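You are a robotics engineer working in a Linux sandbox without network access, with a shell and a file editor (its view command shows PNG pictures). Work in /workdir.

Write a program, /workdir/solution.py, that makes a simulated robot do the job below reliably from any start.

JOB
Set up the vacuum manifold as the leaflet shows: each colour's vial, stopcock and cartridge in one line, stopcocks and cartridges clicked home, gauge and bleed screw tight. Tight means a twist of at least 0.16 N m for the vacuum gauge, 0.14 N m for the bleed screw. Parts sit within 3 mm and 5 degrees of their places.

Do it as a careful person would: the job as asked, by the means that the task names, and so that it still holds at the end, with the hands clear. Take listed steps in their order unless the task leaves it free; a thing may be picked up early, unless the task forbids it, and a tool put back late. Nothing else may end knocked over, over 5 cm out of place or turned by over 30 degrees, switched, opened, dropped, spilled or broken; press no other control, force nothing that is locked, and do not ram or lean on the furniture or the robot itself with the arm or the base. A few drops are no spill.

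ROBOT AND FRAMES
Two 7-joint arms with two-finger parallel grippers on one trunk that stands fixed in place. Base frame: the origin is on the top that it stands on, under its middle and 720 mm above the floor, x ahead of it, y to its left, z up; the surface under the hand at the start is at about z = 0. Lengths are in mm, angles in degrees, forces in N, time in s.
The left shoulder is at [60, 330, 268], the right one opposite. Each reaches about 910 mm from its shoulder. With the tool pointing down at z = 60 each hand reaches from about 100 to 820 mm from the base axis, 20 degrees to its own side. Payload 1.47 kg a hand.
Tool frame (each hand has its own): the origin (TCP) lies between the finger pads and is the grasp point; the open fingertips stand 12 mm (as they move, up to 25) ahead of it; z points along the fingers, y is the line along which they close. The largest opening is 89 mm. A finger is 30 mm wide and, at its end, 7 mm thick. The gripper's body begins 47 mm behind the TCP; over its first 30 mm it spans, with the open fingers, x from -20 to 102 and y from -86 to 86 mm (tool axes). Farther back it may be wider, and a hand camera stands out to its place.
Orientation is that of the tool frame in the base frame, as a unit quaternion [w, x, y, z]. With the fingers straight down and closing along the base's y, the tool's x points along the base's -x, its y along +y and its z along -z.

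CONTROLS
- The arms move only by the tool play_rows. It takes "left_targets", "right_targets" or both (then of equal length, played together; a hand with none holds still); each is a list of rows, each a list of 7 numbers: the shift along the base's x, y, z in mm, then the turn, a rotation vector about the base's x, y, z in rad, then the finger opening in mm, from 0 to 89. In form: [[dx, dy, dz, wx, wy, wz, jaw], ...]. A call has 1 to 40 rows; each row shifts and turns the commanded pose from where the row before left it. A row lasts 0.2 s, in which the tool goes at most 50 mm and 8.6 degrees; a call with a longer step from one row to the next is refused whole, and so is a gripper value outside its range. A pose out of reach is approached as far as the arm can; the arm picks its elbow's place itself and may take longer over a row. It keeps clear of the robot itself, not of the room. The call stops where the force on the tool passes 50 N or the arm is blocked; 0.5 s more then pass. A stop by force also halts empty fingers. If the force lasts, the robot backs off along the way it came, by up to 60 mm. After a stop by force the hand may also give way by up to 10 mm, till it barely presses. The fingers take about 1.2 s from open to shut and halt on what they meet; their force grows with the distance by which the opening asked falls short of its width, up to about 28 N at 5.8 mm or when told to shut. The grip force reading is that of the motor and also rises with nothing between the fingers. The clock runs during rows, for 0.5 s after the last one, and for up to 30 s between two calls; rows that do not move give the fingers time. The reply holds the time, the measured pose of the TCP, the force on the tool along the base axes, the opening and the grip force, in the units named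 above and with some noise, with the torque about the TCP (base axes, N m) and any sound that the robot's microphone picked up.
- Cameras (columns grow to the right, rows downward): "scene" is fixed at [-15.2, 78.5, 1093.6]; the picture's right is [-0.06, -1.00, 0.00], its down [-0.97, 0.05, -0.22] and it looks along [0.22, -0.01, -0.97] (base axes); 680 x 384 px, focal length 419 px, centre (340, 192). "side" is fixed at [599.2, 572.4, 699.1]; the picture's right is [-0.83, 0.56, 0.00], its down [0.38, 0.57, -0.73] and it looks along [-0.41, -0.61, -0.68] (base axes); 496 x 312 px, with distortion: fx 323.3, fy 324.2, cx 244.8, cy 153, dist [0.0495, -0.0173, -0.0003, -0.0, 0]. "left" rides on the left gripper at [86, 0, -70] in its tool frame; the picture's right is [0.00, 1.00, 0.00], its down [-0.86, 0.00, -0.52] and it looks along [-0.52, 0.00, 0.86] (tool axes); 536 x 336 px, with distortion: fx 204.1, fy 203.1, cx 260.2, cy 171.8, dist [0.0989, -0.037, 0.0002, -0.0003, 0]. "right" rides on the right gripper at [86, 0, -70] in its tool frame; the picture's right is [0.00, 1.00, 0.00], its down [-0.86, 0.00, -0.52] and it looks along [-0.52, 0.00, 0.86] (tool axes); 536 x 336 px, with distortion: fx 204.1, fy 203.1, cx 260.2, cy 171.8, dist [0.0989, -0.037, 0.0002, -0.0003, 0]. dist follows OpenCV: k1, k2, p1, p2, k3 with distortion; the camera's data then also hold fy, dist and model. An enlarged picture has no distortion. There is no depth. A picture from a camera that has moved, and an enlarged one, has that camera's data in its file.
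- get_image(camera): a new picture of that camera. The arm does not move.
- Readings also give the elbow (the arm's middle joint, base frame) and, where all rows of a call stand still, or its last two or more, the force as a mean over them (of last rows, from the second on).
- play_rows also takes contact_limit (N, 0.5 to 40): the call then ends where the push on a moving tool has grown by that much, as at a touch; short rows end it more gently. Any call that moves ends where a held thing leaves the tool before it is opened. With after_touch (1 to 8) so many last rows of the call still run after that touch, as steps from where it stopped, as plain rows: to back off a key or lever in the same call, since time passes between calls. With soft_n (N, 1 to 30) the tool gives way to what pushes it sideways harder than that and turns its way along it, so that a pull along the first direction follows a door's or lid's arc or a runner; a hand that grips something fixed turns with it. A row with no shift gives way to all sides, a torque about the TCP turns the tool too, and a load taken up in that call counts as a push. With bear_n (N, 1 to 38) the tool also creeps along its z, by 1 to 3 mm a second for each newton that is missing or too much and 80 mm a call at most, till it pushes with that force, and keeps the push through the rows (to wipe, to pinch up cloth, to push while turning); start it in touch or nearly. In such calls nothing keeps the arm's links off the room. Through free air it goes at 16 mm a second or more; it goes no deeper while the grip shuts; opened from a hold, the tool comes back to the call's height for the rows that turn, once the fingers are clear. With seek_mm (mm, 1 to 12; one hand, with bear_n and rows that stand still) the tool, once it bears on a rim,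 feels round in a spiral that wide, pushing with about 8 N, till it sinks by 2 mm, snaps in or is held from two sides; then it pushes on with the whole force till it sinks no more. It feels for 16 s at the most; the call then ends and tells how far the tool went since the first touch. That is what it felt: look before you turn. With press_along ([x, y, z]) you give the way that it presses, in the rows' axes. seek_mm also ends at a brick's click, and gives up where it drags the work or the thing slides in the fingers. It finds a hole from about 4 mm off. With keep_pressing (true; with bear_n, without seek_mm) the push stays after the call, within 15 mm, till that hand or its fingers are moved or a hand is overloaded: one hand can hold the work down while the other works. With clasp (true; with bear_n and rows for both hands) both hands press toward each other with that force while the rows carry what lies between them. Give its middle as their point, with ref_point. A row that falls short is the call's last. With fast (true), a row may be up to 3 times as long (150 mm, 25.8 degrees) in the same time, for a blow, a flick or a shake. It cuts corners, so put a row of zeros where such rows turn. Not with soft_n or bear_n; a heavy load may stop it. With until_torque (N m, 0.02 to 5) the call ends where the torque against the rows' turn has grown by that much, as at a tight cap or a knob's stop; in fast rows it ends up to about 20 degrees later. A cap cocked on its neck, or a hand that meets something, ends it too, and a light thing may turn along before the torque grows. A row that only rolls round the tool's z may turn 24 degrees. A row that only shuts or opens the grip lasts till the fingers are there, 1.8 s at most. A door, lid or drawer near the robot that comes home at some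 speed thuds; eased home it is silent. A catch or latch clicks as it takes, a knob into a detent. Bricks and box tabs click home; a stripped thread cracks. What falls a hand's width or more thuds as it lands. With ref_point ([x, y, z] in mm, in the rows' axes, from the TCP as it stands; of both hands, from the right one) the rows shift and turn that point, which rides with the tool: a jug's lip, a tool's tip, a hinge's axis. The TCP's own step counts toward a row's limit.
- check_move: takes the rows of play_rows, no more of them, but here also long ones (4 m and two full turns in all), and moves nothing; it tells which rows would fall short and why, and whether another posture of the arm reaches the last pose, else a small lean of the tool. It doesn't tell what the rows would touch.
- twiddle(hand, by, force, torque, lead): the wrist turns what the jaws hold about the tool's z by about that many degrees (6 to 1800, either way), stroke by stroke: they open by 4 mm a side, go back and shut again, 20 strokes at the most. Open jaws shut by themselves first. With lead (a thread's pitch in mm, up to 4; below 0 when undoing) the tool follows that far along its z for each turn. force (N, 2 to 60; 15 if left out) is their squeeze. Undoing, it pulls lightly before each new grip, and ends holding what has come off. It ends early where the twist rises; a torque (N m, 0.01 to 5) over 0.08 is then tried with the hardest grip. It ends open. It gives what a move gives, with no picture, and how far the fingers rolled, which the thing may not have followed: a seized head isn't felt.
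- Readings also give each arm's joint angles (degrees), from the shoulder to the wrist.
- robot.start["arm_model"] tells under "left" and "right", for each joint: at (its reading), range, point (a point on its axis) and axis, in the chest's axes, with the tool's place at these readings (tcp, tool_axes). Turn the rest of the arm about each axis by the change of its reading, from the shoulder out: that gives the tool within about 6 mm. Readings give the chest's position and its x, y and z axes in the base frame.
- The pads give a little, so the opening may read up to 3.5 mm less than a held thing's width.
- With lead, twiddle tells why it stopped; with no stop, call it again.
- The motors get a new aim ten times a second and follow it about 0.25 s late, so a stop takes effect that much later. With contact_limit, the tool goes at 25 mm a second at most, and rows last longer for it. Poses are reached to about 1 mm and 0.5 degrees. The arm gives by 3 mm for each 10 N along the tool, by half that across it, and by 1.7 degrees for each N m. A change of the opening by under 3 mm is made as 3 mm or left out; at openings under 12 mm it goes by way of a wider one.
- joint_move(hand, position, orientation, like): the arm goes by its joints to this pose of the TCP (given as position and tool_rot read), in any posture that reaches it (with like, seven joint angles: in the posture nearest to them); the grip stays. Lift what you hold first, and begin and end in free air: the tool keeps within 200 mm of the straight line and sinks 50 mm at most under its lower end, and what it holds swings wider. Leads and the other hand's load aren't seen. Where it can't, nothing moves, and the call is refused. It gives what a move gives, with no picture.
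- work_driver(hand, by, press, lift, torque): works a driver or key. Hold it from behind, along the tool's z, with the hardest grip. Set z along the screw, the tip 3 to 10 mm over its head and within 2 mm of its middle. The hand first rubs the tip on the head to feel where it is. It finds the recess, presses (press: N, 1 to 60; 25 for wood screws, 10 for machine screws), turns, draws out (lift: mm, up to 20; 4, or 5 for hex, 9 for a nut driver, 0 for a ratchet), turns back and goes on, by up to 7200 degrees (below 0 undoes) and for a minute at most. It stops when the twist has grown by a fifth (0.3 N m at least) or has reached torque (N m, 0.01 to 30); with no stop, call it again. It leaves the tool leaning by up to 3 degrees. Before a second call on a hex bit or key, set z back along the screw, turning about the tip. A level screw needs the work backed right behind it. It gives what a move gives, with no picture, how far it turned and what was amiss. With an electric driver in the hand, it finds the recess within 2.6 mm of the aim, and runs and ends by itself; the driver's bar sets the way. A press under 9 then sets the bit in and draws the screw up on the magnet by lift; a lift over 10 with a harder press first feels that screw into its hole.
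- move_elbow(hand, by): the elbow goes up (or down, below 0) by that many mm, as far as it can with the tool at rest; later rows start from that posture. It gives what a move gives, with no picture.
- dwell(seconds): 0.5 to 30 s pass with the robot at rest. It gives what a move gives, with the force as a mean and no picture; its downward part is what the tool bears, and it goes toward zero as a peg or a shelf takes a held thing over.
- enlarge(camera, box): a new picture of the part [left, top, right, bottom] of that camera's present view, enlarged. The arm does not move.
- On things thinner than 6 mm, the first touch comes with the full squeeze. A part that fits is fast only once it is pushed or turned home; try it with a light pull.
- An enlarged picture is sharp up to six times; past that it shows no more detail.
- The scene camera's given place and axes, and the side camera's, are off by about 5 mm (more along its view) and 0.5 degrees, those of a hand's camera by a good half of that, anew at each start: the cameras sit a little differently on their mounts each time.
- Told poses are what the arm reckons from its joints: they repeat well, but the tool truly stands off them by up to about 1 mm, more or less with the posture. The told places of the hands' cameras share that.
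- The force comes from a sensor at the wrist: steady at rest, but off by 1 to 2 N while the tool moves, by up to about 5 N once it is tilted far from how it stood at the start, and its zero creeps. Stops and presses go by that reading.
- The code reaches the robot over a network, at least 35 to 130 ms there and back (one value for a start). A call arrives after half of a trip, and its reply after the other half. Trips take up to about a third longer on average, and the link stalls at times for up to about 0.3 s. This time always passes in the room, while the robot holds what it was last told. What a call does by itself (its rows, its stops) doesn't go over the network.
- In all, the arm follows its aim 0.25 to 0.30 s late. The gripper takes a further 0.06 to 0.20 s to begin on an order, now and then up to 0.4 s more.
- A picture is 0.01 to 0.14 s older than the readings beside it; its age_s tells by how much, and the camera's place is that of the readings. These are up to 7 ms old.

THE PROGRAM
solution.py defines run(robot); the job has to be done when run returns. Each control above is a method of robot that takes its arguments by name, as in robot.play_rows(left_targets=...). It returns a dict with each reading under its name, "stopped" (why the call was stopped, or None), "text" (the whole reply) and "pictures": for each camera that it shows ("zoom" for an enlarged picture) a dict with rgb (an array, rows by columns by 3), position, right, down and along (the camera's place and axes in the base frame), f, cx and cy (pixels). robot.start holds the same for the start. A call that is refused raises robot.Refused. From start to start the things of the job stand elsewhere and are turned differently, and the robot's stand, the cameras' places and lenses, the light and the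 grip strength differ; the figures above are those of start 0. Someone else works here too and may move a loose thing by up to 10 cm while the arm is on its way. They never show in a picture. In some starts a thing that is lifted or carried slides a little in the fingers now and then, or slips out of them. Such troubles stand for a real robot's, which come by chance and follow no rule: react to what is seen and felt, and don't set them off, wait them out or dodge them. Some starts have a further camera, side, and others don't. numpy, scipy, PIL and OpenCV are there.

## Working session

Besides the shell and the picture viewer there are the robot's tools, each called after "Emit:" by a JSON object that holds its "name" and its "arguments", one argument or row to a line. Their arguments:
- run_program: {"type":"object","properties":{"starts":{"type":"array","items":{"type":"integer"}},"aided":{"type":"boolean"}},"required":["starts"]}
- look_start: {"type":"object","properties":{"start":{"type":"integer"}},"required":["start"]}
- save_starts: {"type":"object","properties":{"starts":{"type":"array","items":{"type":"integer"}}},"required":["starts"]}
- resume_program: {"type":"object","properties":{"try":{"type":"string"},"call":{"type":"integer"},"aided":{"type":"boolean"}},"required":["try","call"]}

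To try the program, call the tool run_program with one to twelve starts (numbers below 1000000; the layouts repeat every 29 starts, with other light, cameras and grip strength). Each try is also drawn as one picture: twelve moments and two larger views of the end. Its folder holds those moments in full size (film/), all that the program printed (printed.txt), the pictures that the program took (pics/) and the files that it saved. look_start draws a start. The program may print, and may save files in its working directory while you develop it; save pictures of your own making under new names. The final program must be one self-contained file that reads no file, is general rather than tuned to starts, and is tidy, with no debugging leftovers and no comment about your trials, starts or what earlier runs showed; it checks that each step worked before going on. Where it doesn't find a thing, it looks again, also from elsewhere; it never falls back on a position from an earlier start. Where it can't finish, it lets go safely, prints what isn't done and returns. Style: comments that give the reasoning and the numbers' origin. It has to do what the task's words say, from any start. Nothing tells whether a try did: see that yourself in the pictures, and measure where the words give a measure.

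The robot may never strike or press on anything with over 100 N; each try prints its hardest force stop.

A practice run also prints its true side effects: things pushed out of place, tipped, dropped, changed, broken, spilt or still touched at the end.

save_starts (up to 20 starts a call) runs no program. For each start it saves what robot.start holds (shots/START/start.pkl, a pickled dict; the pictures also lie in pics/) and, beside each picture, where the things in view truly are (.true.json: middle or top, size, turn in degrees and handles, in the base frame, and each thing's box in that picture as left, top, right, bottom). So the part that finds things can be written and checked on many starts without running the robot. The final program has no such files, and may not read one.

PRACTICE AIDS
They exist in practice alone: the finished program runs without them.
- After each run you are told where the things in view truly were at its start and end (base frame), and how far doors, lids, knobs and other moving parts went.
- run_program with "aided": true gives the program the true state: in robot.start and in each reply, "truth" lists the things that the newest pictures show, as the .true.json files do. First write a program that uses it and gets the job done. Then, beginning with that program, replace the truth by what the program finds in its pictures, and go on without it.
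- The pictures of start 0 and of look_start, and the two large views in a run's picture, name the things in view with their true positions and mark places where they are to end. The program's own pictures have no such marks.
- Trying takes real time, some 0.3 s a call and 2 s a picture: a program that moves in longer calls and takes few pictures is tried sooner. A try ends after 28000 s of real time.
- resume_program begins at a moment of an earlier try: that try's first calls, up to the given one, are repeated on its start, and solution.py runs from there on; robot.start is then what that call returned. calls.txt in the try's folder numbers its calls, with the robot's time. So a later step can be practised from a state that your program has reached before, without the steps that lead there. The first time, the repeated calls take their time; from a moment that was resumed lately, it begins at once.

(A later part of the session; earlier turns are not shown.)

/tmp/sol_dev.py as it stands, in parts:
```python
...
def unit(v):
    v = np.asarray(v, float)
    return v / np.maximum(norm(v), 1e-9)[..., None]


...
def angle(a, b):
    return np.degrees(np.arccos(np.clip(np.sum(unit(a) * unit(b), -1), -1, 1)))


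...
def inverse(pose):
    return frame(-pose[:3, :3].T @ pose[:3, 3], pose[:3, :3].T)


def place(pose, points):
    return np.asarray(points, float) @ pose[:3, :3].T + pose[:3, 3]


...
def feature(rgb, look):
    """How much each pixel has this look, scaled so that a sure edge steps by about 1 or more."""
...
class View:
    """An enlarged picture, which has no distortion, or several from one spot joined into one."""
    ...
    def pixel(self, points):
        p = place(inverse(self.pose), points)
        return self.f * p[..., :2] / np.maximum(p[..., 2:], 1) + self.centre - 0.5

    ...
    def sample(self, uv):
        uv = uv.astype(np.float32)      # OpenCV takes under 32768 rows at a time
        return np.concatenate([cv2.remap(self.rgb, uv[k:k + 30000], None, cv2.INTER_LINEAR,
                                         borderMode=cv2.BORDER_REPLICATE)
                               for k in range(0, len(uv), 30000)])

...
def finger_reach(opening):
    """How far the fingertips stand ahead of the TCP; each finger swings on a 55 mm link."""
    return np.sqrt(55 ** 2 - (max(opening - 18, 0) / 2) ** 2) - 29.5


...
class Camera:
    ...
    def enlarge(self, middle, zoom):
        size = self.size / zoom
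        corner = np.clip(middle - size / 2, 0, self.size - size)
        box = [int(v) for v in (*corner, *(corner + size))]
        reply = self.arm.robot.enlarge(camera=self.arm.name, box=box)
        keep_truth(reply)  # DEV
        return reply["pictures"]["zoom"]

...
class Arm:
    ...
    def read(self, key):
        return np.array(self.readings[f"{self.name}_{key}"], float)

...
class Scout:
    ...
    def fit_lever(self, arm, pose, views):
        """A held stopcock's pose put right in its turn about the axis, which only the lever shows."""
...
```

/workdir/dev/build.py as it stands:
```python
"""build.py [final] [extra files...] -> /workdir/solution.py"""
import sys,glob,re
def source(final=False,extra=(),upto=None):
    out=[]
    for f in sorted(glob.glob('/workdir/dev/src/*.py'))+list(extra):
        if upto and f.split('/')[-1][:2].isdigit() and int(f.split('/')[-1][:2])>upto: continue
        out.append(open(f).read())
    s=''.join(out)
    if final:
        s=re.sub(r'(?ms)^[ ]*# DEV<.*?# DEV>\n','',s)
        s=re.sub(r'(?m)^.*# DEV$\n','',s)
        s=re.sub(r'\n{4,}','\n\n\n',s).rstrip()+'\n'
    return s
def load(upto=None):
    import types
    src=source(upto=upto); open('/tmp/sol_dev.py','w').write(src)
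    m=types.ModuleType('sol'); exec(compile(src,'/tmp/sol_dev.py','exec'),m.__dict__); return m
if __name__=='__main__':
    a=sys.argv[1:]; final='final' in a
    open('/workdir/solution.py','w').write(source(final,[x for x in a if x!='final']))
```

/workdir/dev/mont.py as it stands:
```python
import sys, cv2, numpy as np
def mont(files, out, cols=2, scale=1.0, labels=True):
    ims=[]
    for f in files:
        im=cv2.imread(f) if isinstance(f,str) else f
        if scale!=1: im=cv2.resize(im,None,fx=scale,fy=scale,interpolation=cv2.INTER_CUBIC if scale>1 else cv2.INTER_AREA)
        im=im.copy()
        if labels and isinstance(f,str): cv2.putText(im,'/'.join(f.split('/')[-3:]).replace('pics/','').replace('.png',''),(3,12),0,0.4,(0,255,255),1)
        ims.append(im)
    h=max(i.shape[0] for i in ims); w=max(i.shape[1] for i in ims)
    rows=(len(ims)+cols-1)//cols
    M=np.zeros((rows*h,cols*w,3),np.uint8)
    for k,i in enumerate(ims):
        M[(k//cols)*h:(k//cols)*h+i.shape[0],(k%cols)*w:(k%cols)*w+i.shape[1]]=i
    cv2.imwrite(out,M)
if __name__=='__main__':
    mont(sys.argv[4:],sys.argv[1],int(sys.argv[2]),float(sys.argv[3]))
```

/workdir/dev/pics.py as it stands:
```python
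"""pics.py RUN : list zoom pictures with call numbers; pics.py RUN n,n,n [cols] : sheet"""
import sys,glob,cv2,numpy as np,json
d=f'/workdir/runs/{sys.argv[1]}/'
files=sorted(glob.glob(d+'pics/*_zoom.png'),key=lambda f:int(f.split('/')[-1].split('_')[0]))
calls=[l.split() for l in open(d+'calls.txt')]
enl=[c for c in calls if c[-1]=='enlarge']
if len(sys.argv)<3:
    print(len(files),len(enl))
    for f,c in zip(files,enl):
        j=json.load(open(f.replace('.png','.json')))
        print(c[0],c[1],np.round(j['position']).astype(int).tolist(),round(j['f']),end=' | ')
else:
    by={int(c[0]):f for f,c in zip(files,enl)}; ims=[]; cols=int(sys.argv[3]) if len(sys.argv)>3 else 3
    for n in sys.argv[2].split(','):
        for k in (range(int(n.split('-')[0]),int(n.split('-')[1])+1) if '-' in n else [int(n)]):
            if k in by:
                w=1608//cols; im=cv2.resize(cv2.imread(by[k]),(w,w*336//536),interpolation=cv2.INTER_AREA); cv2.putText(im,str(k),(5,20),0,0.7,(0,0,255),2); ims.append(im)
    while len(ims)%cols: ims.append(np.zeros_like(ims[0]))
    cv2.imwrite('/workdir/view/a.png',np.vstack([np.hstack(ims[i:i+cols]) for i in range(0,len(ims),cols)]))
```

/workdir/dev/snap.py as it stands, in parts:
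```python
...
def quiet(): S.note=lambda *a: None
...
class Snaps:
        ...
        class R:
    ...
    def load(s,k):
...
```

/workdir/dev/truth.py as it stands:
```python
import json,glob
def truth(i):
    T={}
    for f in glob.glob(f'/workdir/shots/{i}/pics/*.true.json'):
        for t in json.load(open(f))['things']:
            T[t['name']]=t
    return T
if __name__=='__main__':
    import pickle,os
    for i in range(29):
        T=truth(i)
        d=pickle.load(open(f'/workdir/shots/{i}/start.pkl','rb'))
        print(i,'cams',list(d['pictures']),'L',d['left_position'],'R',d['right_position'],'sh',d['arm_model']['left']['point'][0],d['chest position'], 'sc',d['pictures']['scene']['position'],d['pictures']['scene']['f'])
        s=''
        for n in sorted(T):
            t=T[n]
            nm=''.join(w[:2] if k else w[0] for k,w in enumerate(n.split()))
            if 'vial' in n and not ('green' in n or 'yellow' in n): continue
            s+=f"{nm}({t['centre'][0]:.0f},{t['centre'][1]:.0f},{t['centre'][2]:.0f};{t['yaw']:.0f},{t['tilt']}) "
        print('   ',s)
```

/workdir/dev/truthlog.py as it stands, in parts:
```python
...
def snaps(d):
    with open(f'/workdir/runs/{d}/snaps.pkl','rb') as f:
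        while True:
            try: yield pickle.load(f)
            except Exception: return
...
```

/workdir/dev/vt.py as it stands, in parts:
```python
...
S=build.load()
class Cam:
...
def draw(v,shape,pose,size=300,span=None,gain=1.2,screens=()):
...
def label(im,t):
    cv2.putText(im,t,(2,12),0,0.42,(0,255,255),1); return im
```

```bash
cd /workdir && cat > /tmp/l3.py <<'E'
import sys,re; sys.path.insert(0,'/workdir/dev')
from snap import *
import os,pickle
from multiprocessing import Pool
quiet()
def work(d):
    if not os.path.exists(f'/workdir/runs/{d}/snaps.pkl'): return []
    L=open(f'/workdir/runs/{d}/log.txt',errors='ignore').read().split('\n'); R=Snaps(d); out=[]
    for i,l in enumerate(L):
        m=re.match(r'@(\d+) fit_lever',l)
        if m and L[i+1].startswith('  lever'):
            k=int(m[1]); f,a,kw=R.load(k); sc=R.job.scout
            arm=next(x for x in R.job.arms if x.load); views=[x for x in a if isinstance(x,list)][0]
            t=R.truth.get(arm.load.name)
            if not t: continue
            pose=sc.fit_lever(arm,arm.pose@arm.grip,views); v=views[0]
            out.append(dict(d=d,k=k,pose=pose,tool=arm.pose,gap=arm.gap,yaw=t['yaw'],rgb=v.rgb.astype(np.float16),vp=v.pose,f=v.f,centre=v.centre,size=v.size))
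    return out
ds=[p.split('/')[-1] for p in sorted(glob.glob('/workdir/runs/0[23][239]_*'))]
with Pool(4) as p: res=sum(p.map(work,ds),[])
pickle.dump(res,open('/tmp/lever.pkl','wb')); print(len(res))
E
nproc; OMP_NUM_THREADS=1 timeout 500 python /tmp/l3.py
cat > /tmp/l4.py <<'E'
import sys,pickle; sys.path.insert(0,'/workdir/dev')
from vt import *
res=pickle.load(open('/tmp/lever.pkl','rb'))
def mk(r):
    v=S.View.__new__(S.View); v.rgb=r['rgb'].astype(np.float32); v.told=r['vp']; v.camera=Cam(); v.f=r['f']; v.centre=r['centre']; v.size=r['size']; return v
def midline(v,points,across,look,near,far):
    steps=np.arange(-far,far+.01,.05)
    level=S.feature(v.sample(v.pixel(points[:,None]+steps[:,None]*across)),look)
    slopes=np.gradient(level,axis=1)*(np.abs(steps)>=near)
    match=-sum(np.convolve(s,s,'same') for s in slopes)*(np.abs(steps)<2.5)
    return steps[match.argmax()]/2
def est(r,zs,far,look='white'):
    v=mk(r); tool,pose=r['tool'],r['pose']; y=tool[:3,1]
    tip=S.finger_reach(r['gap'])
    ay=midline(v,S.place(tool,[(15,0,tip-k) for k in range(2,8)]),y,'dark',7.5,16)
    pts=S.place(pose,[(10.6,0,z) for z in zs])
    ly=midline(v,pts,y,look,0,far)+S.place(S.inverse(tool),pts)[:,1].mean()-ay
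    z=S.unit(pose[:3,2]-y*(pose[:3,2]@y)); x=np.cross(y,z); x*=np.sign(x@pose[:3,0]); s=ly/10.6
    x=x*np.sqrt(1-s*s)+y*s
    return np.degrees(np.arctan2(x[1],x[0])),np.degrees(np.arcsin(s)),ay
w=lambda a:(a+180)%360-180
old=np.array([w(np.degrees(np.arctan2(r['pose'][1,0],r['pose'][0,0]))+90-r['yaw']) for r in res])
print('old',old.mean().round(2),old.std().round(2),np.sort(np.abs(old))[-6:].round(1))
for zs in ([9.5,10.5,11.5,12.5],[23,23.5,24,24.5],[9.5,10.5,11.5,12.5,23,23.5,24,24.5],[10,11,12,23,24]):
  for far in (3,3.5,4):
    E=np.array([est(r,zs,far) for r in res]); e=w(E[:,0]+90-np.array([r['yaw'] for r in res]))
    print(zs,far,e.mean().round(2),e.std().round(2),np.sort(np.abs(e))[-6:].round(1),'slope',np.polyfit(E[:,1],e,1).round(3),'ay',E[:,2].std().round(2))
E
timeout 300 python /tmp/l4.py
```

```text
2
197
old 0.6 1.39 [3.2 3.8 4.7 5.8 5.8 6.7]
[9.5, 10.5, 11.5, 12.5] 3 0.19 1.47 [ 4.3  4.7  4.7  4.8  5.5 12.4] slope [0.002 0.187] ay 0.49
[9.5, 10.5, 11.5, 12.5] 3.5 0.19 1.53 [ 4.3  4.7  4.7  4.8  5.4 13.8] slope [0.002 0.189] ay 0.49
[9.5, 10.5, 11.5, 12.5] 4 0.17 1.41 [ 4.3  4.7  4.7  4.8  5.4 10.9] slope [0.003 0.176] ay 0.49
[23, 23.5, 24, 24.5] 3 -0.01 0.97 [3.2 3.4 3.5 3.5 3.6 4.9] slope [-0.003 -0.01 ] ay 0.49
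[23, 23.5, 24, 24.5] 3.5 0.03 1.12 [3.4 3.5 3.6 4.9 5.1 5.5] slope [0.001 0.028] ay 0.49
[23, 23.5, 24, 24.5] 4 0.06 1.25 [3.5 3.6 4.9 5.6 5.8 7.1] slope [0.005 0.065] ay 0.49
[9.5, 10.5, 11.5, 12.5, 23, 23.5, 24, 24.5] 3 0.05 0.9 [2.2 2.5 3.2 3.7 4.1 4.2] slope [-0.003  0.052] ay 0.49
[9.5, 10.5, 11.5, 12.5, 23, 23.5, 24, 24.5] 3.5 0.12 1.02 [3.2 3.7 4.1 4.2 5.  5.3] slope [0.006 0.127] ay 0.49
[9.5, 10.5, 11.5, 12.5, 23, 23.5, 24, 24.5] 4 0.16 1.14 [3.7 4.1 4.2 5.5 5.5 7. ] slope [0.01  0.163] ay 0.49
[10, 11, 12, 23, 24] 3 0.08 0.92 [1.9 2.4 3.3 4.  4.1 4.3] slope [-0.003  0.079] ay 0.49
[10, 11, 12, 23, 24] 3.5 0.13 1.05 [3.3 4.  4.1 4.3 4.9 5.3] slope [0.005 0.137] ay 0.49
[10, 11, 12, 23, 24] 4 0.17 1.17 [4.  4.1 4.3 5.5 5.6 7. ] slope [0.009 0.173] ay 0.49
```

```bash
cd /workdir && python - <<'E'
s=open('/tmp/l4.py').read()
s=s[:s.index('for zs in')]
open('/tmp/l5.py','w').write(s+'''
zs=[9.5,10.5,11.5,12.5,23,23.5,24,24.5]
E=np.array([est(r,zs,3) for r in res]); e=w(E[:,0]+90-np.array([r['yaw'] for r in res]))
ims=[]
for i in np.argsort(-np.abs(e))[:12]:
    r=res[i]; print(r['d'],r['k'],'err',e[i].round(1),'old',old[i].round(1),'turn',E[i,1].round(1),'ay',E[i,2].round(2),'gap',r['gap'],'tilt',S.angle(r['pose'][:3,2],-r['tool'][:3,2]).round(1))
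    v=mk(r); v.hands=[]; ims.append(label(draw(v,S.LEVER,r['pose'],400,span=40),f"{r['d']} {r['k']} {e[i]:.1f}"))
cv2.imwrite('/workdir/view/a.png',np.vstack([np.hstack(ims[i:i+4]) for i in (0,4,8)]))
''')
E
timeout 200 python /tmp/l5.py
```

```text
old 0.6 1.39 [3.2 3.8 4.7 5.8 5.8 6.7]
033_start220 131 err 4.2 old 4.7 turn -24.7 ay 0.55 gap 12.2 tilt 29.5
033_start220 142 err 4.1 old 5.8 turn -24.1 ay 0.43 gap 12.2 tilt 29.4
033_start220 130 err 3.7 old 3.0 turn -24.2 ay 0.7 gap 12.2 tilt 29.5
033_start220 132 err 3.2 old 3.8 turn -24.1 ay 0.73 gap 12.2 tilt 29.5
032_start188 91 err -2.5 old 1.6 turn 20.8 ay -1.2 gap 12.4 tilt 0.3
032_start184 117 err 2.2 old 0.6 turn 27.8 ay 0.35 gap 12.5 tilt 2.0
029_start146 95 err -2.1 old 1.1 turn -2.6 ay -0.22 gap 12.9 tilt 0.9
032_start190 160 err 1.8 old 1.6 turn -4.0 ay -0.02 gap 12.8 tilt 1.9
032_start184 116 err 1.8 old 1.6 turn 27.9 ay 0.3 gap 12.5 tilt 2.1
033_start197 115 err 1.7 old 0.6 turn -1.8 ay -0.27 gap 13.3 tilt 0.9
032_start190 161 err 1.6 old 1.7 turn -3.4 ay -0.1 gap 12.8 tilt 1.9
033_start220 107 err 1.6 old 2.8 turn 22.6 ay 0.3 gap 12.5 tilt 0.7
```

View /workdir/view/a.png

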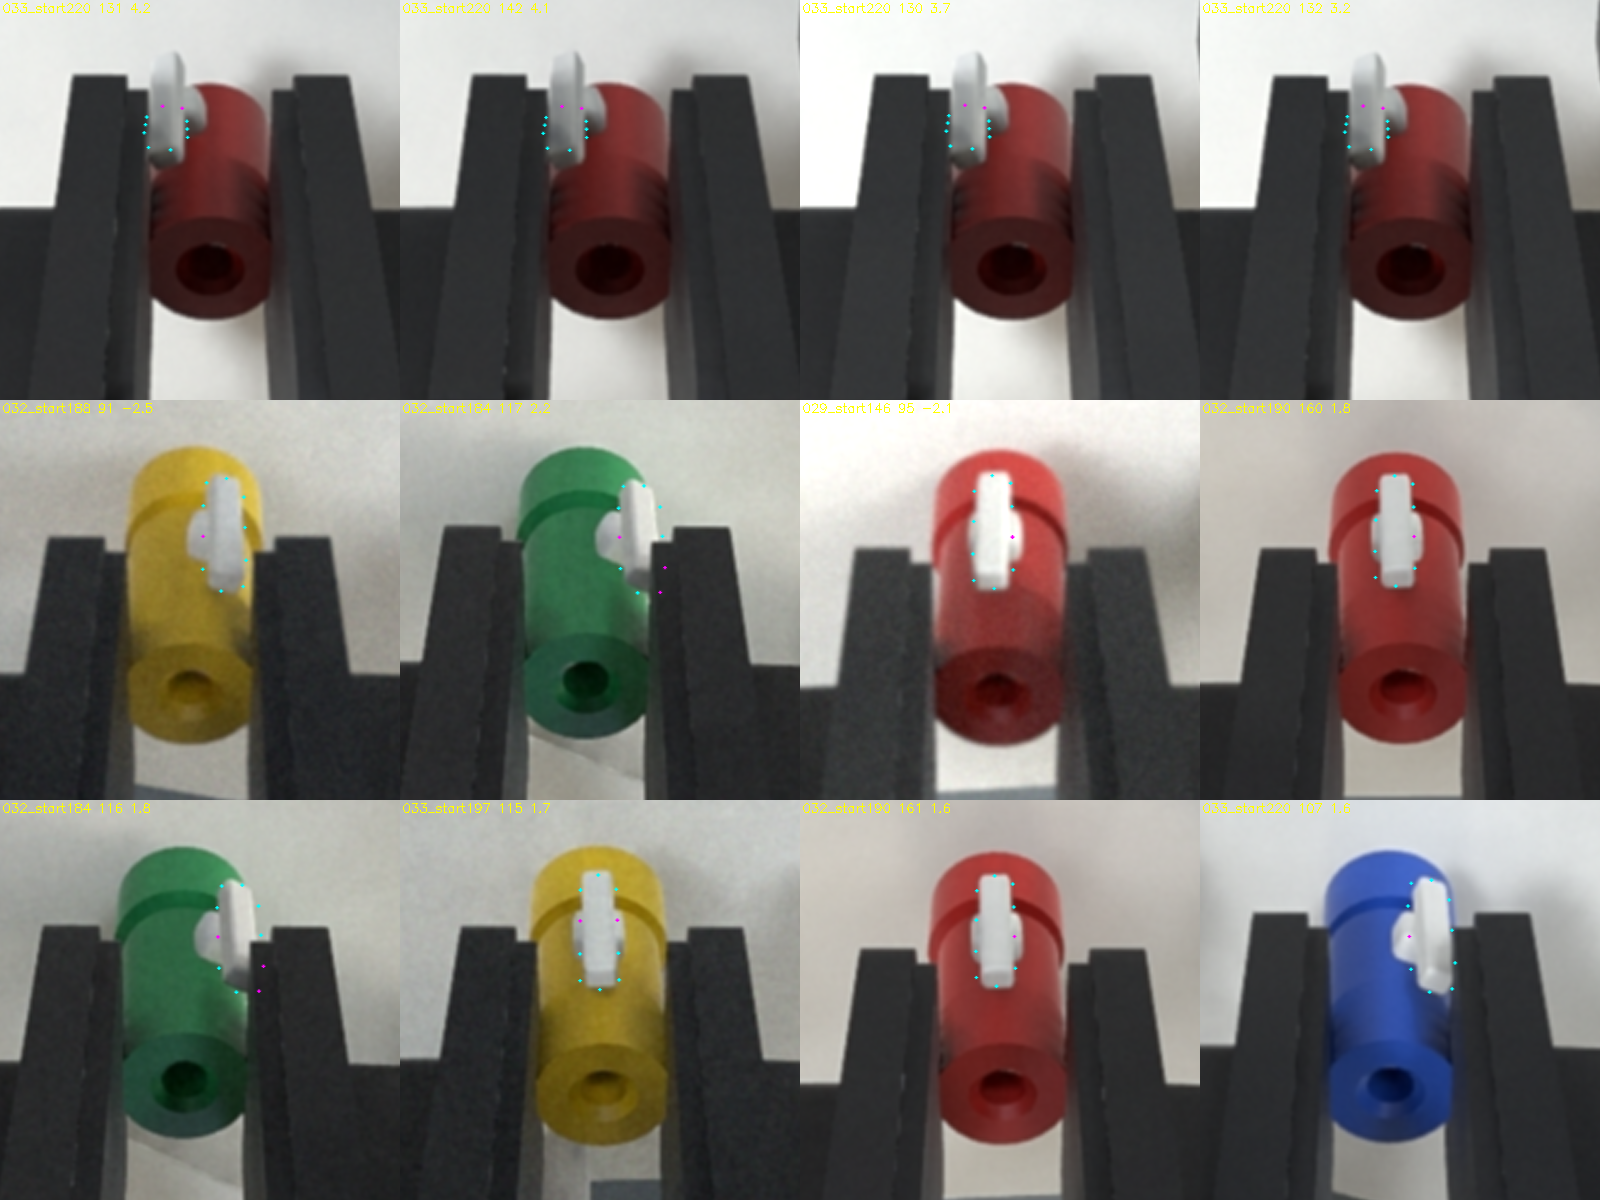

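```bash
cd /workdir && cat > solution.py <<'E'
def show(tag, r):
    print(tag, r['time'], [l for l in r['text'].split('\n') if not l.startswith(('chest', 'time', 'truth', 'left_j', 'right_j', 'left_e', 'right_e', 'left_tool', 'right_tool','left_wr','right_wr','left_gr','right_gr'))])
def run(robot):
    show('start', robot.start)
    hand = 'left' if robot.start['left_finger_gap'] < 14 else 'right'
    def play(rows, **k): return robot.play_rows(**{hand + '_targets': rows}, **k)
    show('enl', robot.enlarge(camera=hand, box=[200, 150, 320, 225]))
    show('firm', play([[0] * 7] * 10, bear_n=22, press_along=[0, 0, -1], soft_n=7.3))
    show('firm', play([[0] * 7] * 10, bear_n=22, press_along=[0, 0, -1], soft_n=7.3))
    show('up', play([[0, 0, 2, 0, 0, 0, 0]] * 3))
    show('dwell', robot.dwell(seconds=1))
    for k in range(4):
        show('up', play([[0, 0, 2, 0, 0, 0, 0]] * 3))
        show('dwell', robot.dwell(seconds=1))
        robot.enlarge(camera=hand, box=[100, 50, 420, 250])
E
```

```text
(no output)
```

Emit:
{"name": "resume_program", "arguments": {
  "try": "034_start303",
  "call": 463,
  "aided": true
}}

```text
start 303: the program crashed; ended at 923 s after 1 calls; force stops 0; side effects: sp cock blue is still touched; picture: runs/035_start303/film.png
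truly, at the start (base frame, mm): manifold lid middle [350.0, 310.0, 19.0], turned -173.0 degrees; red collection vial middle [411.0, 432.0, 42.0], turned -109.0 degrees; yellow collection vial middle [324.0, 462.0, 42.0], turned -109.0 degrees; green collection vial middle [454.0, 417.0, 42.0], turned -109.0 degrees; blue collection vial middle [367.0, 447.0, 42.0], turned -109.0 degrees; vacuum gauge middle [212.0, 106.0, 19.0], turned 153.0 degrees; bleed screw middle [502.0, -197.0, 15.0], turned 71.0 degrees; red stopcock middle [125.0, 90.0, 5.0], turned -112.0 degrees; yellow stopcock middle [421.0, -294.0, 6.0], turned 154.0 degrees; green stopcock middle [95.0, -76.0, 5.0], turned 108.0 degrees; blue stopcock middle [95.0, -118.0, 6.0], turned 47.0 degrees; red cartridge middle [440.0, 75.0, 9.0], turned -168.0 degrees; yellow cartridge middle [239.0, 7.0, 9.0], turned 133.0 degrees; green cartridge middle [122.0, -210.0, 9.0], turned 1.0 degrees; blue cartridge middle [317.0, -311.0, 9.0], turned 147.0 degrees; fittings holder middle [320.0, -145.0, 8.0], turned -90.0 degrees
truly, at the end (base frame, mm): manifold lid middle [331.0, 109.0, 105.0], turned -90.0 degrees; red collection vial middle [324.0, 173.0, 45.0], turned 2.0 degrees; yellow collection vial middle [325.0, 131.0, 45.0], turned 79.0 degrees; green collection vial middle [324.0, 89.0, 45.0], turned 38.0 degrees; blue collection vial middle [325.0, 47.0, 45.0], turned 105.0 degrees; vacuum gauge middle [325.0, 215.0, 122.0], turned -154.0 degrees; bleed screw middle [325.0, 3.0, 118.0], turned 143.0 degrees; red stopcock middle [322.0, 172.0, 118.0], turned -89.0 degrees; yellow stopcock middle [322.0, 130.0, 118.0], turned -90.0 degrees; green stopcock middle [95.0, -76.0, 5.0], turned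 108.0 degrees; blue stopcock middle [323.0, 47.0, 120.0], turned -91.0 degrees; red cartridge middle [440.0, 75.0, 9.0], turned -168.0 degrees; yellow cartridge middle [239.0, 7.0, 9.0], turned 133.0 degrees; green cartridge middle [122.0, -210.0, 9.0], turned 1.0 degrees; blue cartridge middle [317.0, -311.0, 9.0], turned 147.0 degrees; manifold tank middle [330.0, 110.0, 46.0], turned -90.0 degrees
start 922.6 ['left_position: [231.0, 710.0, 400.2]', 'left_ft_force: [0.4, 1.7, 0.6]', 'left_mean force: [0.36, 1.65, 0.62]', 'left_finger_gap: 32.0', 'right_position: [325.1, 45.5, 152.7]', 'right_ft_force: [-0.6, -0.3, 2.9]', 'right_mean force: [-1.17, -1.4, 6.74]', 'right_finger_gap: 12.9', "right joints allow a turn about the tool's z of: [300.0, -50.0]", 'the right tool went since the first touch: [-0.5, -1.3, -5.1]', 'stopped in row 10 (right hand): it sank and bears again, or is held from two sides; the commanded pose is now the measured one']
Traceback (most recent call last):
  File "solution.py", line 7, in run
    show('enl', robot.enlarge(camera=hand, box=[200, 150, 320, 225]))
    ~~~~^^^^^^^^^^^^^^^^^^^^^^^^^^^^^^^^^^^^^^^^^^^^^^^^^^^^^^^^^^^^^
  File "solution.py", line 2, in show
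    print(tag, r['time'], [l for l in r['text'].split('\n') if not l.startswith(('chest', 'time', 'truth', 'left_j', 'right_j', 'left_e', 'right_e', 'left_tool', 'right_tool','left_wr','right_wr','left_gr','right_gr'))])
               ~^^^^^^^^
KeyError: 'time'
```

```bash
cd /workdir && cp dev/final_034.py solution.py; cat runs/035*/printed.txt | cut -c1-520
```

```text
start 922.6 ['left_position: [231.0, 710.0, 400.2]', 'left_ft_force: [0.4, 1.7, 0.6]', 'left_mean force: [0.36, 1.65, 0.62]', 'left_finger_gap: 32.0', 'right_position: [325.1, 45.5, 152.7]', 'right_ft_force: [-0.6, -0.3, 2.9]', 'right_mean force: [-1.17, -1.4, 6.74]', 'right_finger_gap: 12.9', "right joints allow a turn about the tool's z of: [300.0, -50.0]", 'the right tool went since the first touch: [-0.5, -1.3, -5.1]', 'stopped in row 10 (right hand): it sank and bears again, or is held from two sides; the comm
Traceback (most recent call last):
  File "solution.py", line 7, in run
    show('enl', robot.enlarge(camera=hand, box=[200, 150, 320, 225]))
    ~~~~^^^^^^^^^^^^^^^^^^^^^^^^^^^^^^^^^^^^^^^^^^^^^^^^^^^^^^^^^^^^^
  File "solution.py", line 2, in show
    print(tag, r['time'], [l for l in r['text'].split('\n') if not l.startswith(('chest', 'time', 'truth', 'left_j', 'right_j', 'left_e', 'right_e', 'left_tool', 'right_tool','left_wr','right_wr','left_gr','right_gr'))])
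               ~^^^^^^^^
KeyError: 'time'
```

```bash
cd /workdir && cat > solution.py <<'E'
def show(tag, r):
    t = {x['name']: (x['centre'], x['tilt'], x['yaw']) for x in r.get('truth') or [] if x['name'] in ('blue stopcock', 'manifold lid')}
    print(tag, r.get('time'), [l for l in r['text'].split('\n') if not l.startswith(('chest', 'time', 'truth', 'left', 'right_j', 'right j', 'right_e', 'right_tool','right_wr','right_gr','right_fi'))], t)
def run(robot):
    hand = 'right'
    def play(rows, **k): return robot.play_rows(**{hand + '_targets': rows}, **k)
    def look(): show('enl', robot.enlarge(camera=hand, box=[100, 50, 420, 250]))
    look()
    for k in range(2):
        show('firm', play([[0] * 7] * 10, bear_n=22, press_along=[0, 0, -1], soft_n=22 / 3)); look()
    for k in range(5):
        show('up', play([[0, 0, 1.5, 0, 0, 0, 0]] * 3))
        show('dwell', robot.dwell(seconds=1)); look()
E
```

```text
(no output)
```

Emit:
{"name": "resume_program", "arguments": {
  "try": "034_start303",
  "call": 463,
  "aided": true
}}

```text
start 303: the program ran to its end; ended at 943 s after 20 calls; force stops 0; side effects: sp cock blue is still touched; picture: runs/036_start303/film.png
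truly, at the start (base frame, mm): manifold lid middle [350.0, 310.0, 19.0], turned -173.0 degrees; red collection vial middle [411.0, 432.0, 42.0], turned -109.0 degrees; yellow collection vial middle [324.0, 462.0, 42.0], turned -109.0 degrees; green collection vial middle [454.0, 417.0, 42.0], turned -109.0 degrees; blue collection vial middle [367.0, 447.0, 42.0], turned -109.0 degrees; vacuum gauge middle [212.0, 106.0, 19.0], turned 153.0 degrees; bleed screw middle [502.0, -197.0, 15.0], turned 71.0 degrees; red stopcock middle [125.0, 90.0, 5.0], turned -112.0 degrees; yellow stopcock middle [421.0, -294.0, 6.0], turned 154.0 degrees; green stopcock middle [95.0, -76.0, 5.0], turned 108.0 degrees; blue stopcock middle [95.0, -118.0, 6.0], turned 47.0 degrees; red cartridge middle [440.0, 75.0, 9.0], turned -168.0 degrees; yellow cartridge middle [239.0, 7.0, 9.0], turned 133.0 degrees; green cartridge middle [122.0, -210.0, 9.0], turned 1.0 degrees; blue cartridge middle [317.0, -311.0, 9.0], turned 147.0 degrees; fittings holder middle [320.0, -145.0, 8.0], turned -90.0 degrees
truly, at the end (base frame, mm): manifold lid middle [330.0, 108.0, 112.0], turned -90.0 degrees; vacuum gauge middle [325.0, 214.0, 123.0], turned -154.0 degrees; bleed screw middle [324.0, 2.0, 130.0], turned 143.0 degrees; red stopcock middle [322.0, 171.0, 122.0], turned -89.0 degrees; yellow stopcock middle [322.0, 129.0, 124.0], turned -90.0 degrees; green stopcock middle [95.0, -76.0, 5.0], turned 108.0 degrees; blue stopcock middle [321.0, 45.0, 128.0], turned -91.0 degrees; red cartridge middle [440.0, 75.0, 9.0], turned -168.0 degrees; yellow cartridge middle [239.0, 7.0, 9.0], turned 133.0 degrees; green cartridge middle [122.0, -210.0, 9.0], turned 1.0 degrees; blue cartridge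 middle [317.0, -311.0, 9.0], turned 147.0 degrees; manifold tank middle [330.0, 110.0, 46.0], turned -90.0 degrees; fittings holder middle [320.0, -145.0, 8.0], turned -90.0 degrees; leaflet middle [609.0, 110.0, 133.0], turned -90.0 degrees; vial holder middle [389.0, 440.0, 13.0], turned -109.0 degrees
91.0)}
enl None ['1.69 times; it has an f, cx and cy of its own'] {'manifold lid': ([331.0, 110.0, 105.0], 0, -90.0), 'blue stopcock': ([323.0, 47.0, 118.0], 5, -91.0)}
up 932.4 ['right_position: [325.9, 45.9, 146.9]', 'right_ft_force: [1.0, 0.5, 5.3]'] {'manifold lid': ([331.0, 110.0, 105.0], 0, -90.0), 'blue stopcock': ([323.0, 47.0, 118.0], 4, -91.0)}
dwell 934.0 ['right_position: [325.8, 45.9, 146.9]', 'right_ft_force: [0.9, 0.6, 5.3]', 'right_mean force: [0.95, 0.52, 5.41]'] {'manifold lid': ([331.0, 110.0, 105.0], 0, -90.0), 'blue stopcock': ([323.0, 47.0, 118.0], 4, -91.0)}
enl None ['1.69 times; it has an f, cx and cy of its own'] {'manifold lid': ([331.0, 110.0, 105.0], 0, -90.0), 'blue stopcock': ([323.0, 47.0, 118.0], 4, -91.0)}
up 935.3 ['right_position: [324.4, 45.6, 146.9]', 'right_ft_force: [1.5, 3.2, -3.1]'] {'manifold lid': ([330.0, 109.0, 105.0], 0, -90.0), 'blue stopcock': ([321.0, 47.0, 118.0], 2, -91.0)}
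dwell 936.9 ['right_position: [324.4, 45.6, 147.0]', 'right_ft_force: [1.4, 3.6, -2.9]', 'right_mean force: [1.43, 3.39, -3.05]'] {'manifold lid': ([330.0, 109.0, 105.0], 0, -90.0), 'blue stopcock': ([321.0, 47.0, 118.0], 2, -91.0)}
enl None ['1.69 times; it has an f, cx and cy of its own'] {'manifold lid': ([330.0, 109.0, 105.0], 0, -90.0), 'blue stopcock': ([321.0, 47.0, 118.0], 2, -91.0)}
up 938.2 ['right_position: [324.3, 45.7, 150.8]', 'right_ft_force: [1.4, 4.5, -3.9]'] {'manifold lid': ([330.0, 110.0, 108.0], 1, -90.0), 'blue stopcock': ([321.0, 47.0, 122.0], 1, -91.0)}
dwell 939.8 ['right_position: [324.3, 45.7, 150.8]', 'right_ft_force: [1.1, 3.9, -4.1]', 'right_mean force: [1.42, 4.1, -4.04]'] {'manifold lid': ([330.0, 110.0, 108.0], 1, -90.0), 'blue stopcock': ([321.0, 47.0, 122.0], 1, -91.0)}
enl None ['1.69 times; it has an f, cx and cy of its own'] {'manifold lid': ([330.0, 110.0, 108.0], 1, -90.0), 'blue stopcock': ([321.0, 47.0, 122.0], 1, -91.0)}
up 941.2 ['right_position: [324.3, 44.6, 157.0]', 'right_ft_force: [0.2, 0.2, -2.7]'] {'manifold lid': ([330.0, 107.0, 112.0], 3, -90.0), 'blue stopcock': ([321.0, 45.0, 128.0], 2, -91.0)}
dwell 942.8 ['right_position: [324.5, 44.9, 157.1]', 'right_ft_force: [0.4, 0.1, -2.7]', 'right_mean force: [0.1, 0.21, -2.77]'] {'manifold lid': ([330.0, 108.0, 112.0], 3, -90.0), 'blue stopcock': ([321.0, 45.0, 128.0], 2, -91.0)}
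enl None ['1.69 times; it has an f, cx and cy of its own'] {'manifold lid': ([330.0, 108.0, 112.0], 3, -90.0), 'blue stopcock': ([321.0, 45.0, 128.0], 2, -91.0)}
```

```bash
cd /workdir && cp dev/final_034.py solution.py
```

```text
(no output)
```

```bash
cd /workdir && head -9 runs/036_start303/printed.txt | cut -c1-420; grep -a -h -B22 -A4 "HOLDS" runs/032_start188/log.txt runs/032_start191/log.txt | grep -a "^   \. \|firm\|HOLDS\|light\|seek\|SETB" | cut -c1-200
```

```text
enl None ['1.69 times; it has an f, cx and cy of its own'] {'manifold lid': ([331.0, 109.0, 105.0], 0, -90.0), 'blue stopcock': ([323.0, 47.0, 120.0], 5, -91.0)}
firm 925.3 ['right_position: [326.3, 46.7, 149.6]', 'right_ft_force: [-3.0, -4.7, 19.9]', 'right_mean force: [-3.57, -5.09, 18.9]'] {'manifold lid': ([331.0, 110.0, 105.0], 0, -90.0), 'blue stopcock': ([323.0, 47.0, 119.0], 6, -91.0)}
enl None ['1.69 times; it has an f, cx and cy of its own'] {'manifold lid': ([331.0, 110.0, 105.0], 0, -90.0), 'blue stopcock': ([323.0, 47.0, 119.0], 6, -91.0)}
firm 928.1 ['right_position: [326.4, 46.5, 147.3]', 'right_ft_force: [-3.8, -5.4, 21.5]', 'right_mean force: [-3.47, -5.25, 21.04]'] {'manifold lid': ([331.0, 110.0, 105.0], 0, -90.0), 'blue stopcock': ([323.0, 47.0, 119.0], 6, -91.0)}
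enl None ['1.69 times; it has an f, cx and cy of its own'] {'manifold lid': ([331.0, 110.0, 105.0], 0, -90.0), 'blue stopcock': ([323.0, 47.0, 119.0], 6, -91.0)}
up 929.4 ['right_position: [325.9, 46.0, 146.9]', 'right_ft_force: [-1.6, -3.1, 13.3]', 'heard: snap'] {'manifold lid': ([331.0, 110.0, 105.0], 0, -90.0), 'blue stopcock': ([323.0, 47.0, 118.0], 5, -91.0)}
dwell 931.0 ['right_position: [325.9, 46.0, 146.9]', 'right_ft_force: [-1.7, -3.0, 13.4]', 'right_mean force: [-1.69, -3.0, 13.49]'] {'manifold lid': ([331.0, 110.0, 105.0], 0, -90.0), 'blue stopcock': ([323.0, 47.0, 118.0], 5, -91.0)}
enl None ['1.69 times; it has an f, cx and cy of its own'] {'manifold lid': ([331.0, 110.0, 105.0], 0, -90.0), 'blue stopcock': ([323.0, 47.0, 118.0], 5, -91.0)}
up 932.4 ['right_position: [325.9, 45.9, 146.9]', 'right_ft_force: [1.0, 0.5, 5.3]'] {'manifold lid': ([331.0, 110.0, 105.0], 0, -90.0), 'blue stopcock': ([323.0, 47.0, 118.0], 4, -91.0)}
   . 722.2 #349 r play_  [324.1, 30.9, 152.7] F [-0.5, 0.1, 3.2] gap 12.4 
   . 723.1 #350 r play_  [324.2, 30.8, 152.7] F [-0.6, -0.6, 3.6] gap 12.4 
   . 723.9 #351 r play_  [324.1, 30.7, 152.7] F [-0.5, -0.3, 1.5] gap 12.4 
   . 724.9 #353 r play_  [324.1, 30.8, 152.8] F [-0.7, -0.6, 0.9] gap 12.4 
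   . 727.6 #355 r play_ {'bear_n': 22, 'soft_n': 7.333333333333333} [326.1, 32.2, 148.1] F [-3.1, -5.8, 20.9] gap 12.0 
  firm stopcock [2.23, 1.55, -4.02]
   . 730.3 #356 r play_ {'bear_n': 22, 'soft_n': 7.333333333333333} [326.1, 32.4, 148.0] F [-3.8, -6.8, 23.0] gap 12.0 
  firm stopcock [2.23, 1.75, -4.12]
   . 731.1 #357 r play_  [325.8, 31.9, 148.2] F [0.6, -1.3, 11.5] gap 12.0 
   . 732.0 #358 r play_  [325.9, 31.6, 148.5] F [1.7, 0.9, 6.7] gap 12.0 
   . 732.8 #359 r play_  [325.9, 31.5, 148.8] F [0.6, 0.8, 5.8] gap 12.0 
   . 734.4 #361 r play_  [323.3, 29.9, 155.9] F [-0.5, -0.5, 0.4] gap 12.0 
  HOLDS [[329.8, 8.9, 86.0] z[-0.0, -0.0, 1.0] x[0.0, -1.0, -0.0]] [[329.5, 8.4, 86.0] z[0.0, -0.0, 1.0] x[0.0, -1.0, -0.0]]
SETBACK the yellow stopcock didn't go in
   . 735.4 #363 r play_  [323.5, 29.9, 155.7] F [-0.5, -0.6, 0.4] gap 12.0 
   . 736.5 #364 r play_  [324.5, 30.0, 183.3] F [-0.5, -0.5, 0.7] gap 12.0 
   . 1308.5 #803 r play_  [323.6, 231.8, 237.5] F [-0.4, -0.5, -0.1] gap 20.0 
   . 1309.6 #804 r dwell {'seconds': 0.5} [323.8, 231.9, 237.8] F [-0.2, -0.4, -0.2] gap 20.0 
   . 1311.8 #805 r play_ {'contact_limit': 4} [324.4, 232.4, 222.1] F [-0.2, -0.2, -0.2] gap 20.0 
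   . 1312.6 #806 r play_  [323.8, 231.8, 222.1] F [-0.4, -0.1, -0.2] gap 20.0 
   . 1315.2 #807 r play_ {'bear_n': 12, 'soft_n': 4.0} [324.2, 233.5, 216.4] F [-1.6, -2.0, 12.5] gap 20.0 
  light cartridge [0.23, 2.61, 5.39]
   . 1332.0 #808 r play_ {'bear_n': 9, 'seek_mm': 4} [322.7, 234.3, 213.9] F [-1.5, 1.0, 8.1] gap 20.0 ['the right tool went since the first touch: [-1.7, 0.9, -2.5]']
  seek cartridge [-1.22, 3.3, 2.89]
   . 1334.6 #809 r play_ {'bear_n': 22, 'soft_n': 7.333333333333333} [324.0, 236.3, 213.9] F [-2.2, -1.3, 22.1] gap 20.0 
  firm cartridge [0.61, 6.02, 2.9]
   . 1337.2 #810 r play_ {'bear_n': 22, 'soft_n': 7.333333333333333} [324.1, 236.4, 213.9] F [-1.9, -0.9, 22.2] gap 20.0 
  firm cartridge [0.71, 6.12, 2.9]
   . 1338.0 #811 r play_  [323.9, 235.7, 213.7] F [-1.0, 0.3, 15.1] gap 20.0 
   . 1338.8 #812 r play_  [323.9, 234.8, 213.6] F [-0.3, 1.1, 11.4] gap 20.0 
   . 1339.7 #813 r play_  [323.9, 234.5, 213.6] F [0.3, 0.8, 8.1] gap 20.0 
   . 1341.4 #815 r play_  [323.4, 232.1, 216.7] F [-0.2, -0.4, -0.2] gap 20.0 
  HOLDS [[329.8, 211.3, 86.0] z[0.0, 0.0, 1.0] x[-0.0, -1.0, 0.0]] [[329.7, 211.5, 86.0] z[0.0, 0.0, 1.0] x[-0.0, -1.0, 0.0]]
SETBACK the yellow cartridge didn't go in
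   . 1342.5 #817 r play_  [323.5, 232.1, 216.7] F [-0.2, -0.7, -0.2] gap 20.0 
   . 1343.6 #818 r play_  [323.2, 232.4, 245.0] F [-0.2, -0.1, -0.5] gap 20.0 
```

```bash
cd /workdir && python - <<'E'
L=[l.split() for l in open('runs/034_start310/calls.txt')]
out=[];prev=None;n=0
for c in L[205:]:
    k=c[-1][0] if c[-1]!='enlarge' else 'E'
    if k==prev: n+=1
    else:
        if prev: out.append(f'{prev}{n if n>1 else ""}')
        if k=='c' or (k=='E' and len(out)%12==0): out.append(f'<{c[0]}>')
        prev=k;n=1
print(' '.join(out)[:3000])
E
python dev/pics.py 034_start310 | tr '|' '\n' | awk '$1>205 && ($6<505 || $6>515)' | awk '{print $1,$3,$4,$5,$6}' | head -90 | tr '\n' '|'
```

```text
p E j E j E p j <214> c p E p4 j2 <223> c p E2 p d p8 j <238> c p E p3 t p j E j E p j2 <253> c p <255> c p <257> c2 p j2 E j E p j2 <268> c p <270> c p <272> c2 p j2 <277> E j E p j4 <285> c p5 j E6 j <299> E6 j E6 j E6 j E j2 E7 j2 E j2 E7 j2 E j2 E7 j E6 j E6 j E6 j E6 j E j2 E7 j2 E j2 E p j2 <402> c p E j E j E7 j E j E7 j E j E7 j E j E7 j E6 j E6 j E6 j E6 j E j E7 j E j E7 j E j E7 j E6 j E6 j E6 j E6 j E j E7 j E j E7 j E j E7 j E6 j E6 j E6 j E6 j E j E7 j E j E7 j E j E7 j E j E7 j E j E7 j E j E7 j E j E7 j E6 j E6 j E6 j E6 j E j E7 j E j E7 j E j E7 j E6 j E6 j E6 j E6 j E j E7 j E j E7 j E j E7 j E6 j E6 j E6 j E6 j E j E7 j E j E7 j E j E7 j E j E p j <839> c p E p5 j <848> E j E7 j E j E7 j E j E p j2 <874> c p E p5 j E j E7 j <893> E j E7 j E j E7 j E j E7 j E6 j E6 j E6 j E6 j E j E7 j E j E7 j E j E7 j E6 j E6 j E6 j E6 j E j E7 j E j E7 j E j E7 j E6 j E6 j E6 j E6 j2 <1068> c j <1070> c j <1072> c j <1074> c j <1076> c j E <1079> c j2 E7 <1089> c j <1091> c j <1093> c j <1095> c j <1097> c2 j <1100> c j <1102> c j <1104> c j <1106> c2 j <1109> c j <1111> c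 j <1113> c j <1115> c2 j <1118> c j <1120> c2 j <1123> c j4 E j3 E6 j E6 j E6 j E6 j E j E7 j E j E7 j E j E7 j E6 j E6 j E6 j E6 j E j E7 j E j E7 j E j E7 j E6 j E6 j E6 j E6 j E j E7 j E j E7 j E j E7 j E j E p j2 <1312> c p E j E j E p j2 <1322> c p E j E j E7 j E j E p j2 <1342> c p E
857    |207 [362, 87, 251] 220|209 [362, -36, 253] 496|211 [520, -195, 252] 492|216 [411, -33, 182] 487|225 [237, 115, 248] 322|226 [237, 115, 248] 392|240 [322, 201, 250] 307|247 [240, -211, 249] 489|249 [131, -116, 241] 489|262 [239, -210, 249] 493|264 [131, -116, 242] 493|277 [240, -210, 248] 493|279 [130, -116, 241] 493|292 [516, 195, 505] 520|293 [516, 195, 505] 522|296 [516, 195, 505] 504|299 [105, -109, 126] 520|300 [105, -109, 126] 522|303 [105, -109, 126] 504|306 [184, 195, 504] 520|307 [184, 195, 505] 522|310 [184, 195, 505] 504|313 [105, -109, 126] 520|314 [105, -109, 126] 522|317 [105, -109, 126] 504|320 [499, 380, 249] 489|323 [393, 318, 273] 541|324 [392, 319, 273] 520|325 [392, 319, 273] 522|328 [392, 319, 273] 504|332 [557, 370, 272] 493|335 [342, 311, 271] 489|336 [343, 311, 271] 520|337 [343, 311, 271] 522|340 [343, 311, 271] 504|344 [524, 275, 270] 493|347 [379, 204, 240] 536|348 [379, 204, 240] 520|349 [379, 204, 240] 522|352 [379, 204, 240] 504|355 [494, 271, 505] 520|356 [494, 271, 505] 522|359 [494, 271, 505] 504|362 [105, -109, 126] 520|363 [105, -109, 126] 522|366 [105, -109, 126] 504|369 [205, 272, 505] 520|370 [206, 272, 505] 522|373 [206, 272, 505] 504|376 [105, -109, 126] 520|377 [105, -109, 126] 522|380 [105, -109, 126] 504|383 [430, 284, 249] 493|386 [423, 442, 249] 493|387 [423, 442, 249] 520|388 [423, 442, 249] 522|391 [423, 442, 249] 504|395 [473, 515, 217] 536|398 [519, 400, 246] 492|404 [560, 429, 169] 596|406 [524, 281, 271] 492|408 [415, 472, 271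] 493|409 [415, 470, 271] 520|410 [415, 470, 271] 522|413 [415, 470, 271] 504|416 [406, 447, 268] 489|418 [464, 230, 269] 492|419 [464, 231, 269] 520|420 [464, 231, 269] 522|423 [464, 231, 269] 504|426 [356, 283, 247] 541|428 [279, 140, 225] 492|429 [279, 140, 225] 520|430 [279, 140, 225] 522|433 [279, 140, 225] 504|436 [398, 316, 272] 492|438 [325, 458, 272] 492|439 [325, 458, 272] 520|440 [325, 458, 272] 522|443 [325, 458, 272] 504|446 [516, 194, 506] 520|447 [516, 194, 505] 522|450 [517, 194, 505] 504|453 [105, -109, 126] 520|454 [105, -109, 126] 522|457 [105, -109, 126] 504|460 [184, 194, 505] 520|461 [184, 194, 505] 522|464 [184, 194, 505] 504|
```

```bash
cd /workdir && sed -n 283,293p runs/034_start310/calls.txt | tr '\n' ';'; python dev/pics.py 034_start310 | tr '|' '\n' | awk '$1>820 && ($6<503 || $6>523)' | awk '{print $1,$3,$4,$5,$6}' | tr '\n' '|' | cut -c1-2500; python dev/pics.py 034_start310 247,249,277,279,300,303,841,848,876 ; ls runs/034_start310/film
```

```text
283 625.9 s joint_move;284 627.0 s joint_move;285 627.2 s check_move;286 628.1 s play_rows;287 632.7 s play_rows;288 637.6 s play_rows;289 642.5 s play_rows;290 644.3 s play_rows;291 677.7 s joint_move;292 677.8 s enlarge;293 678.0 s enlarge;857    |824 [429, 429, 271] 492|826 [320, 541, 258] 581|834 [490, 327, 269] 492|836 [383, 499, 254] 576|841 [463, 466, 189] 581|848 [505, 286, 272] 496|850 [497, 489, 257] 576|858 [512, 257, 269] 492|860 [505, 460, 254] 576|868 [528, 464, 232] 576|870 [390, 464, 233] 581|876 [350, 237, 154] 601|883 [514, 408, 269] 493|885 [408, 237, 255] 581|893 [339, 298, 268] 489|895 [481, 218, 269] 493|903 [547, 284, 272] 489|905 [368, 190, 257] 576|913 [502, 253, 269] 493|915 [313, 362, 270] 492|951 [510, 413, 249] 492|953 [402, 224, 249] 492|961 [479, 455, 269] 493|963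 [591, 345, 255] 576|971 [474, 466, 247] 493|973 [608, 375, 217] 540|1009 [501, 322, 250] 493|1011 [377, 323, 273] 536|1019 [298, 390, 272] 492|1021 [485, 282, 271] 493|1029 [426, 481, 245] 489|1031 [535, 366, 230] 576|1078 [158, -65, 246] 489|1082 [309, -66, 247] 489|1128 [338, -180, 258] 489|1160 [497, 379, 249] 493|1162 [424, 238, 249] 493|1170 [478, 226, 274] 493|1172 [339, 367, 274] 489|1180 [320, 260, 255] 576|1182 [548, 303, 269] 493|1218 [429, 284, 249] 493|1220 [324, 347, 273] 536|1228 [389, 246, 274] 493|1230 [248, 386, 274] 492|1238 [447, 338, 274] 493|1240 [274, 216, 244] 536|1276 [507, 400, 274] 489|1278 [362, 472, 245] 536|1286 [446, 473, 269] 489|1288 [306, 332, 269] 493|1296 [545, 386, 269] 492|1298 [316, 430, 255] 576|1306 [327, 523, 250] 493|1308 [486, 682, 250] 492|1314 [491, 600, 162] 571|1316 [423, 760, 247] 493|1318 [423, 541, 247] 492|1324 [302, 656, 163] 576|1326 [320, 575, 247] 496|1328 [478, 734, 246] 492|1336 [499, 675, 246] 492|1338 [340, 517, 246] 489|1344 [534, 646, 162] 576|
00_0s.png
01_41s.png
02_128s.png
03_181s.png
04_290s.png
05_474s.png
06_860s.png
07_1200s.png
08_1482s.png
09_1760s.png
10_2236s.png
11_2514s.png
```

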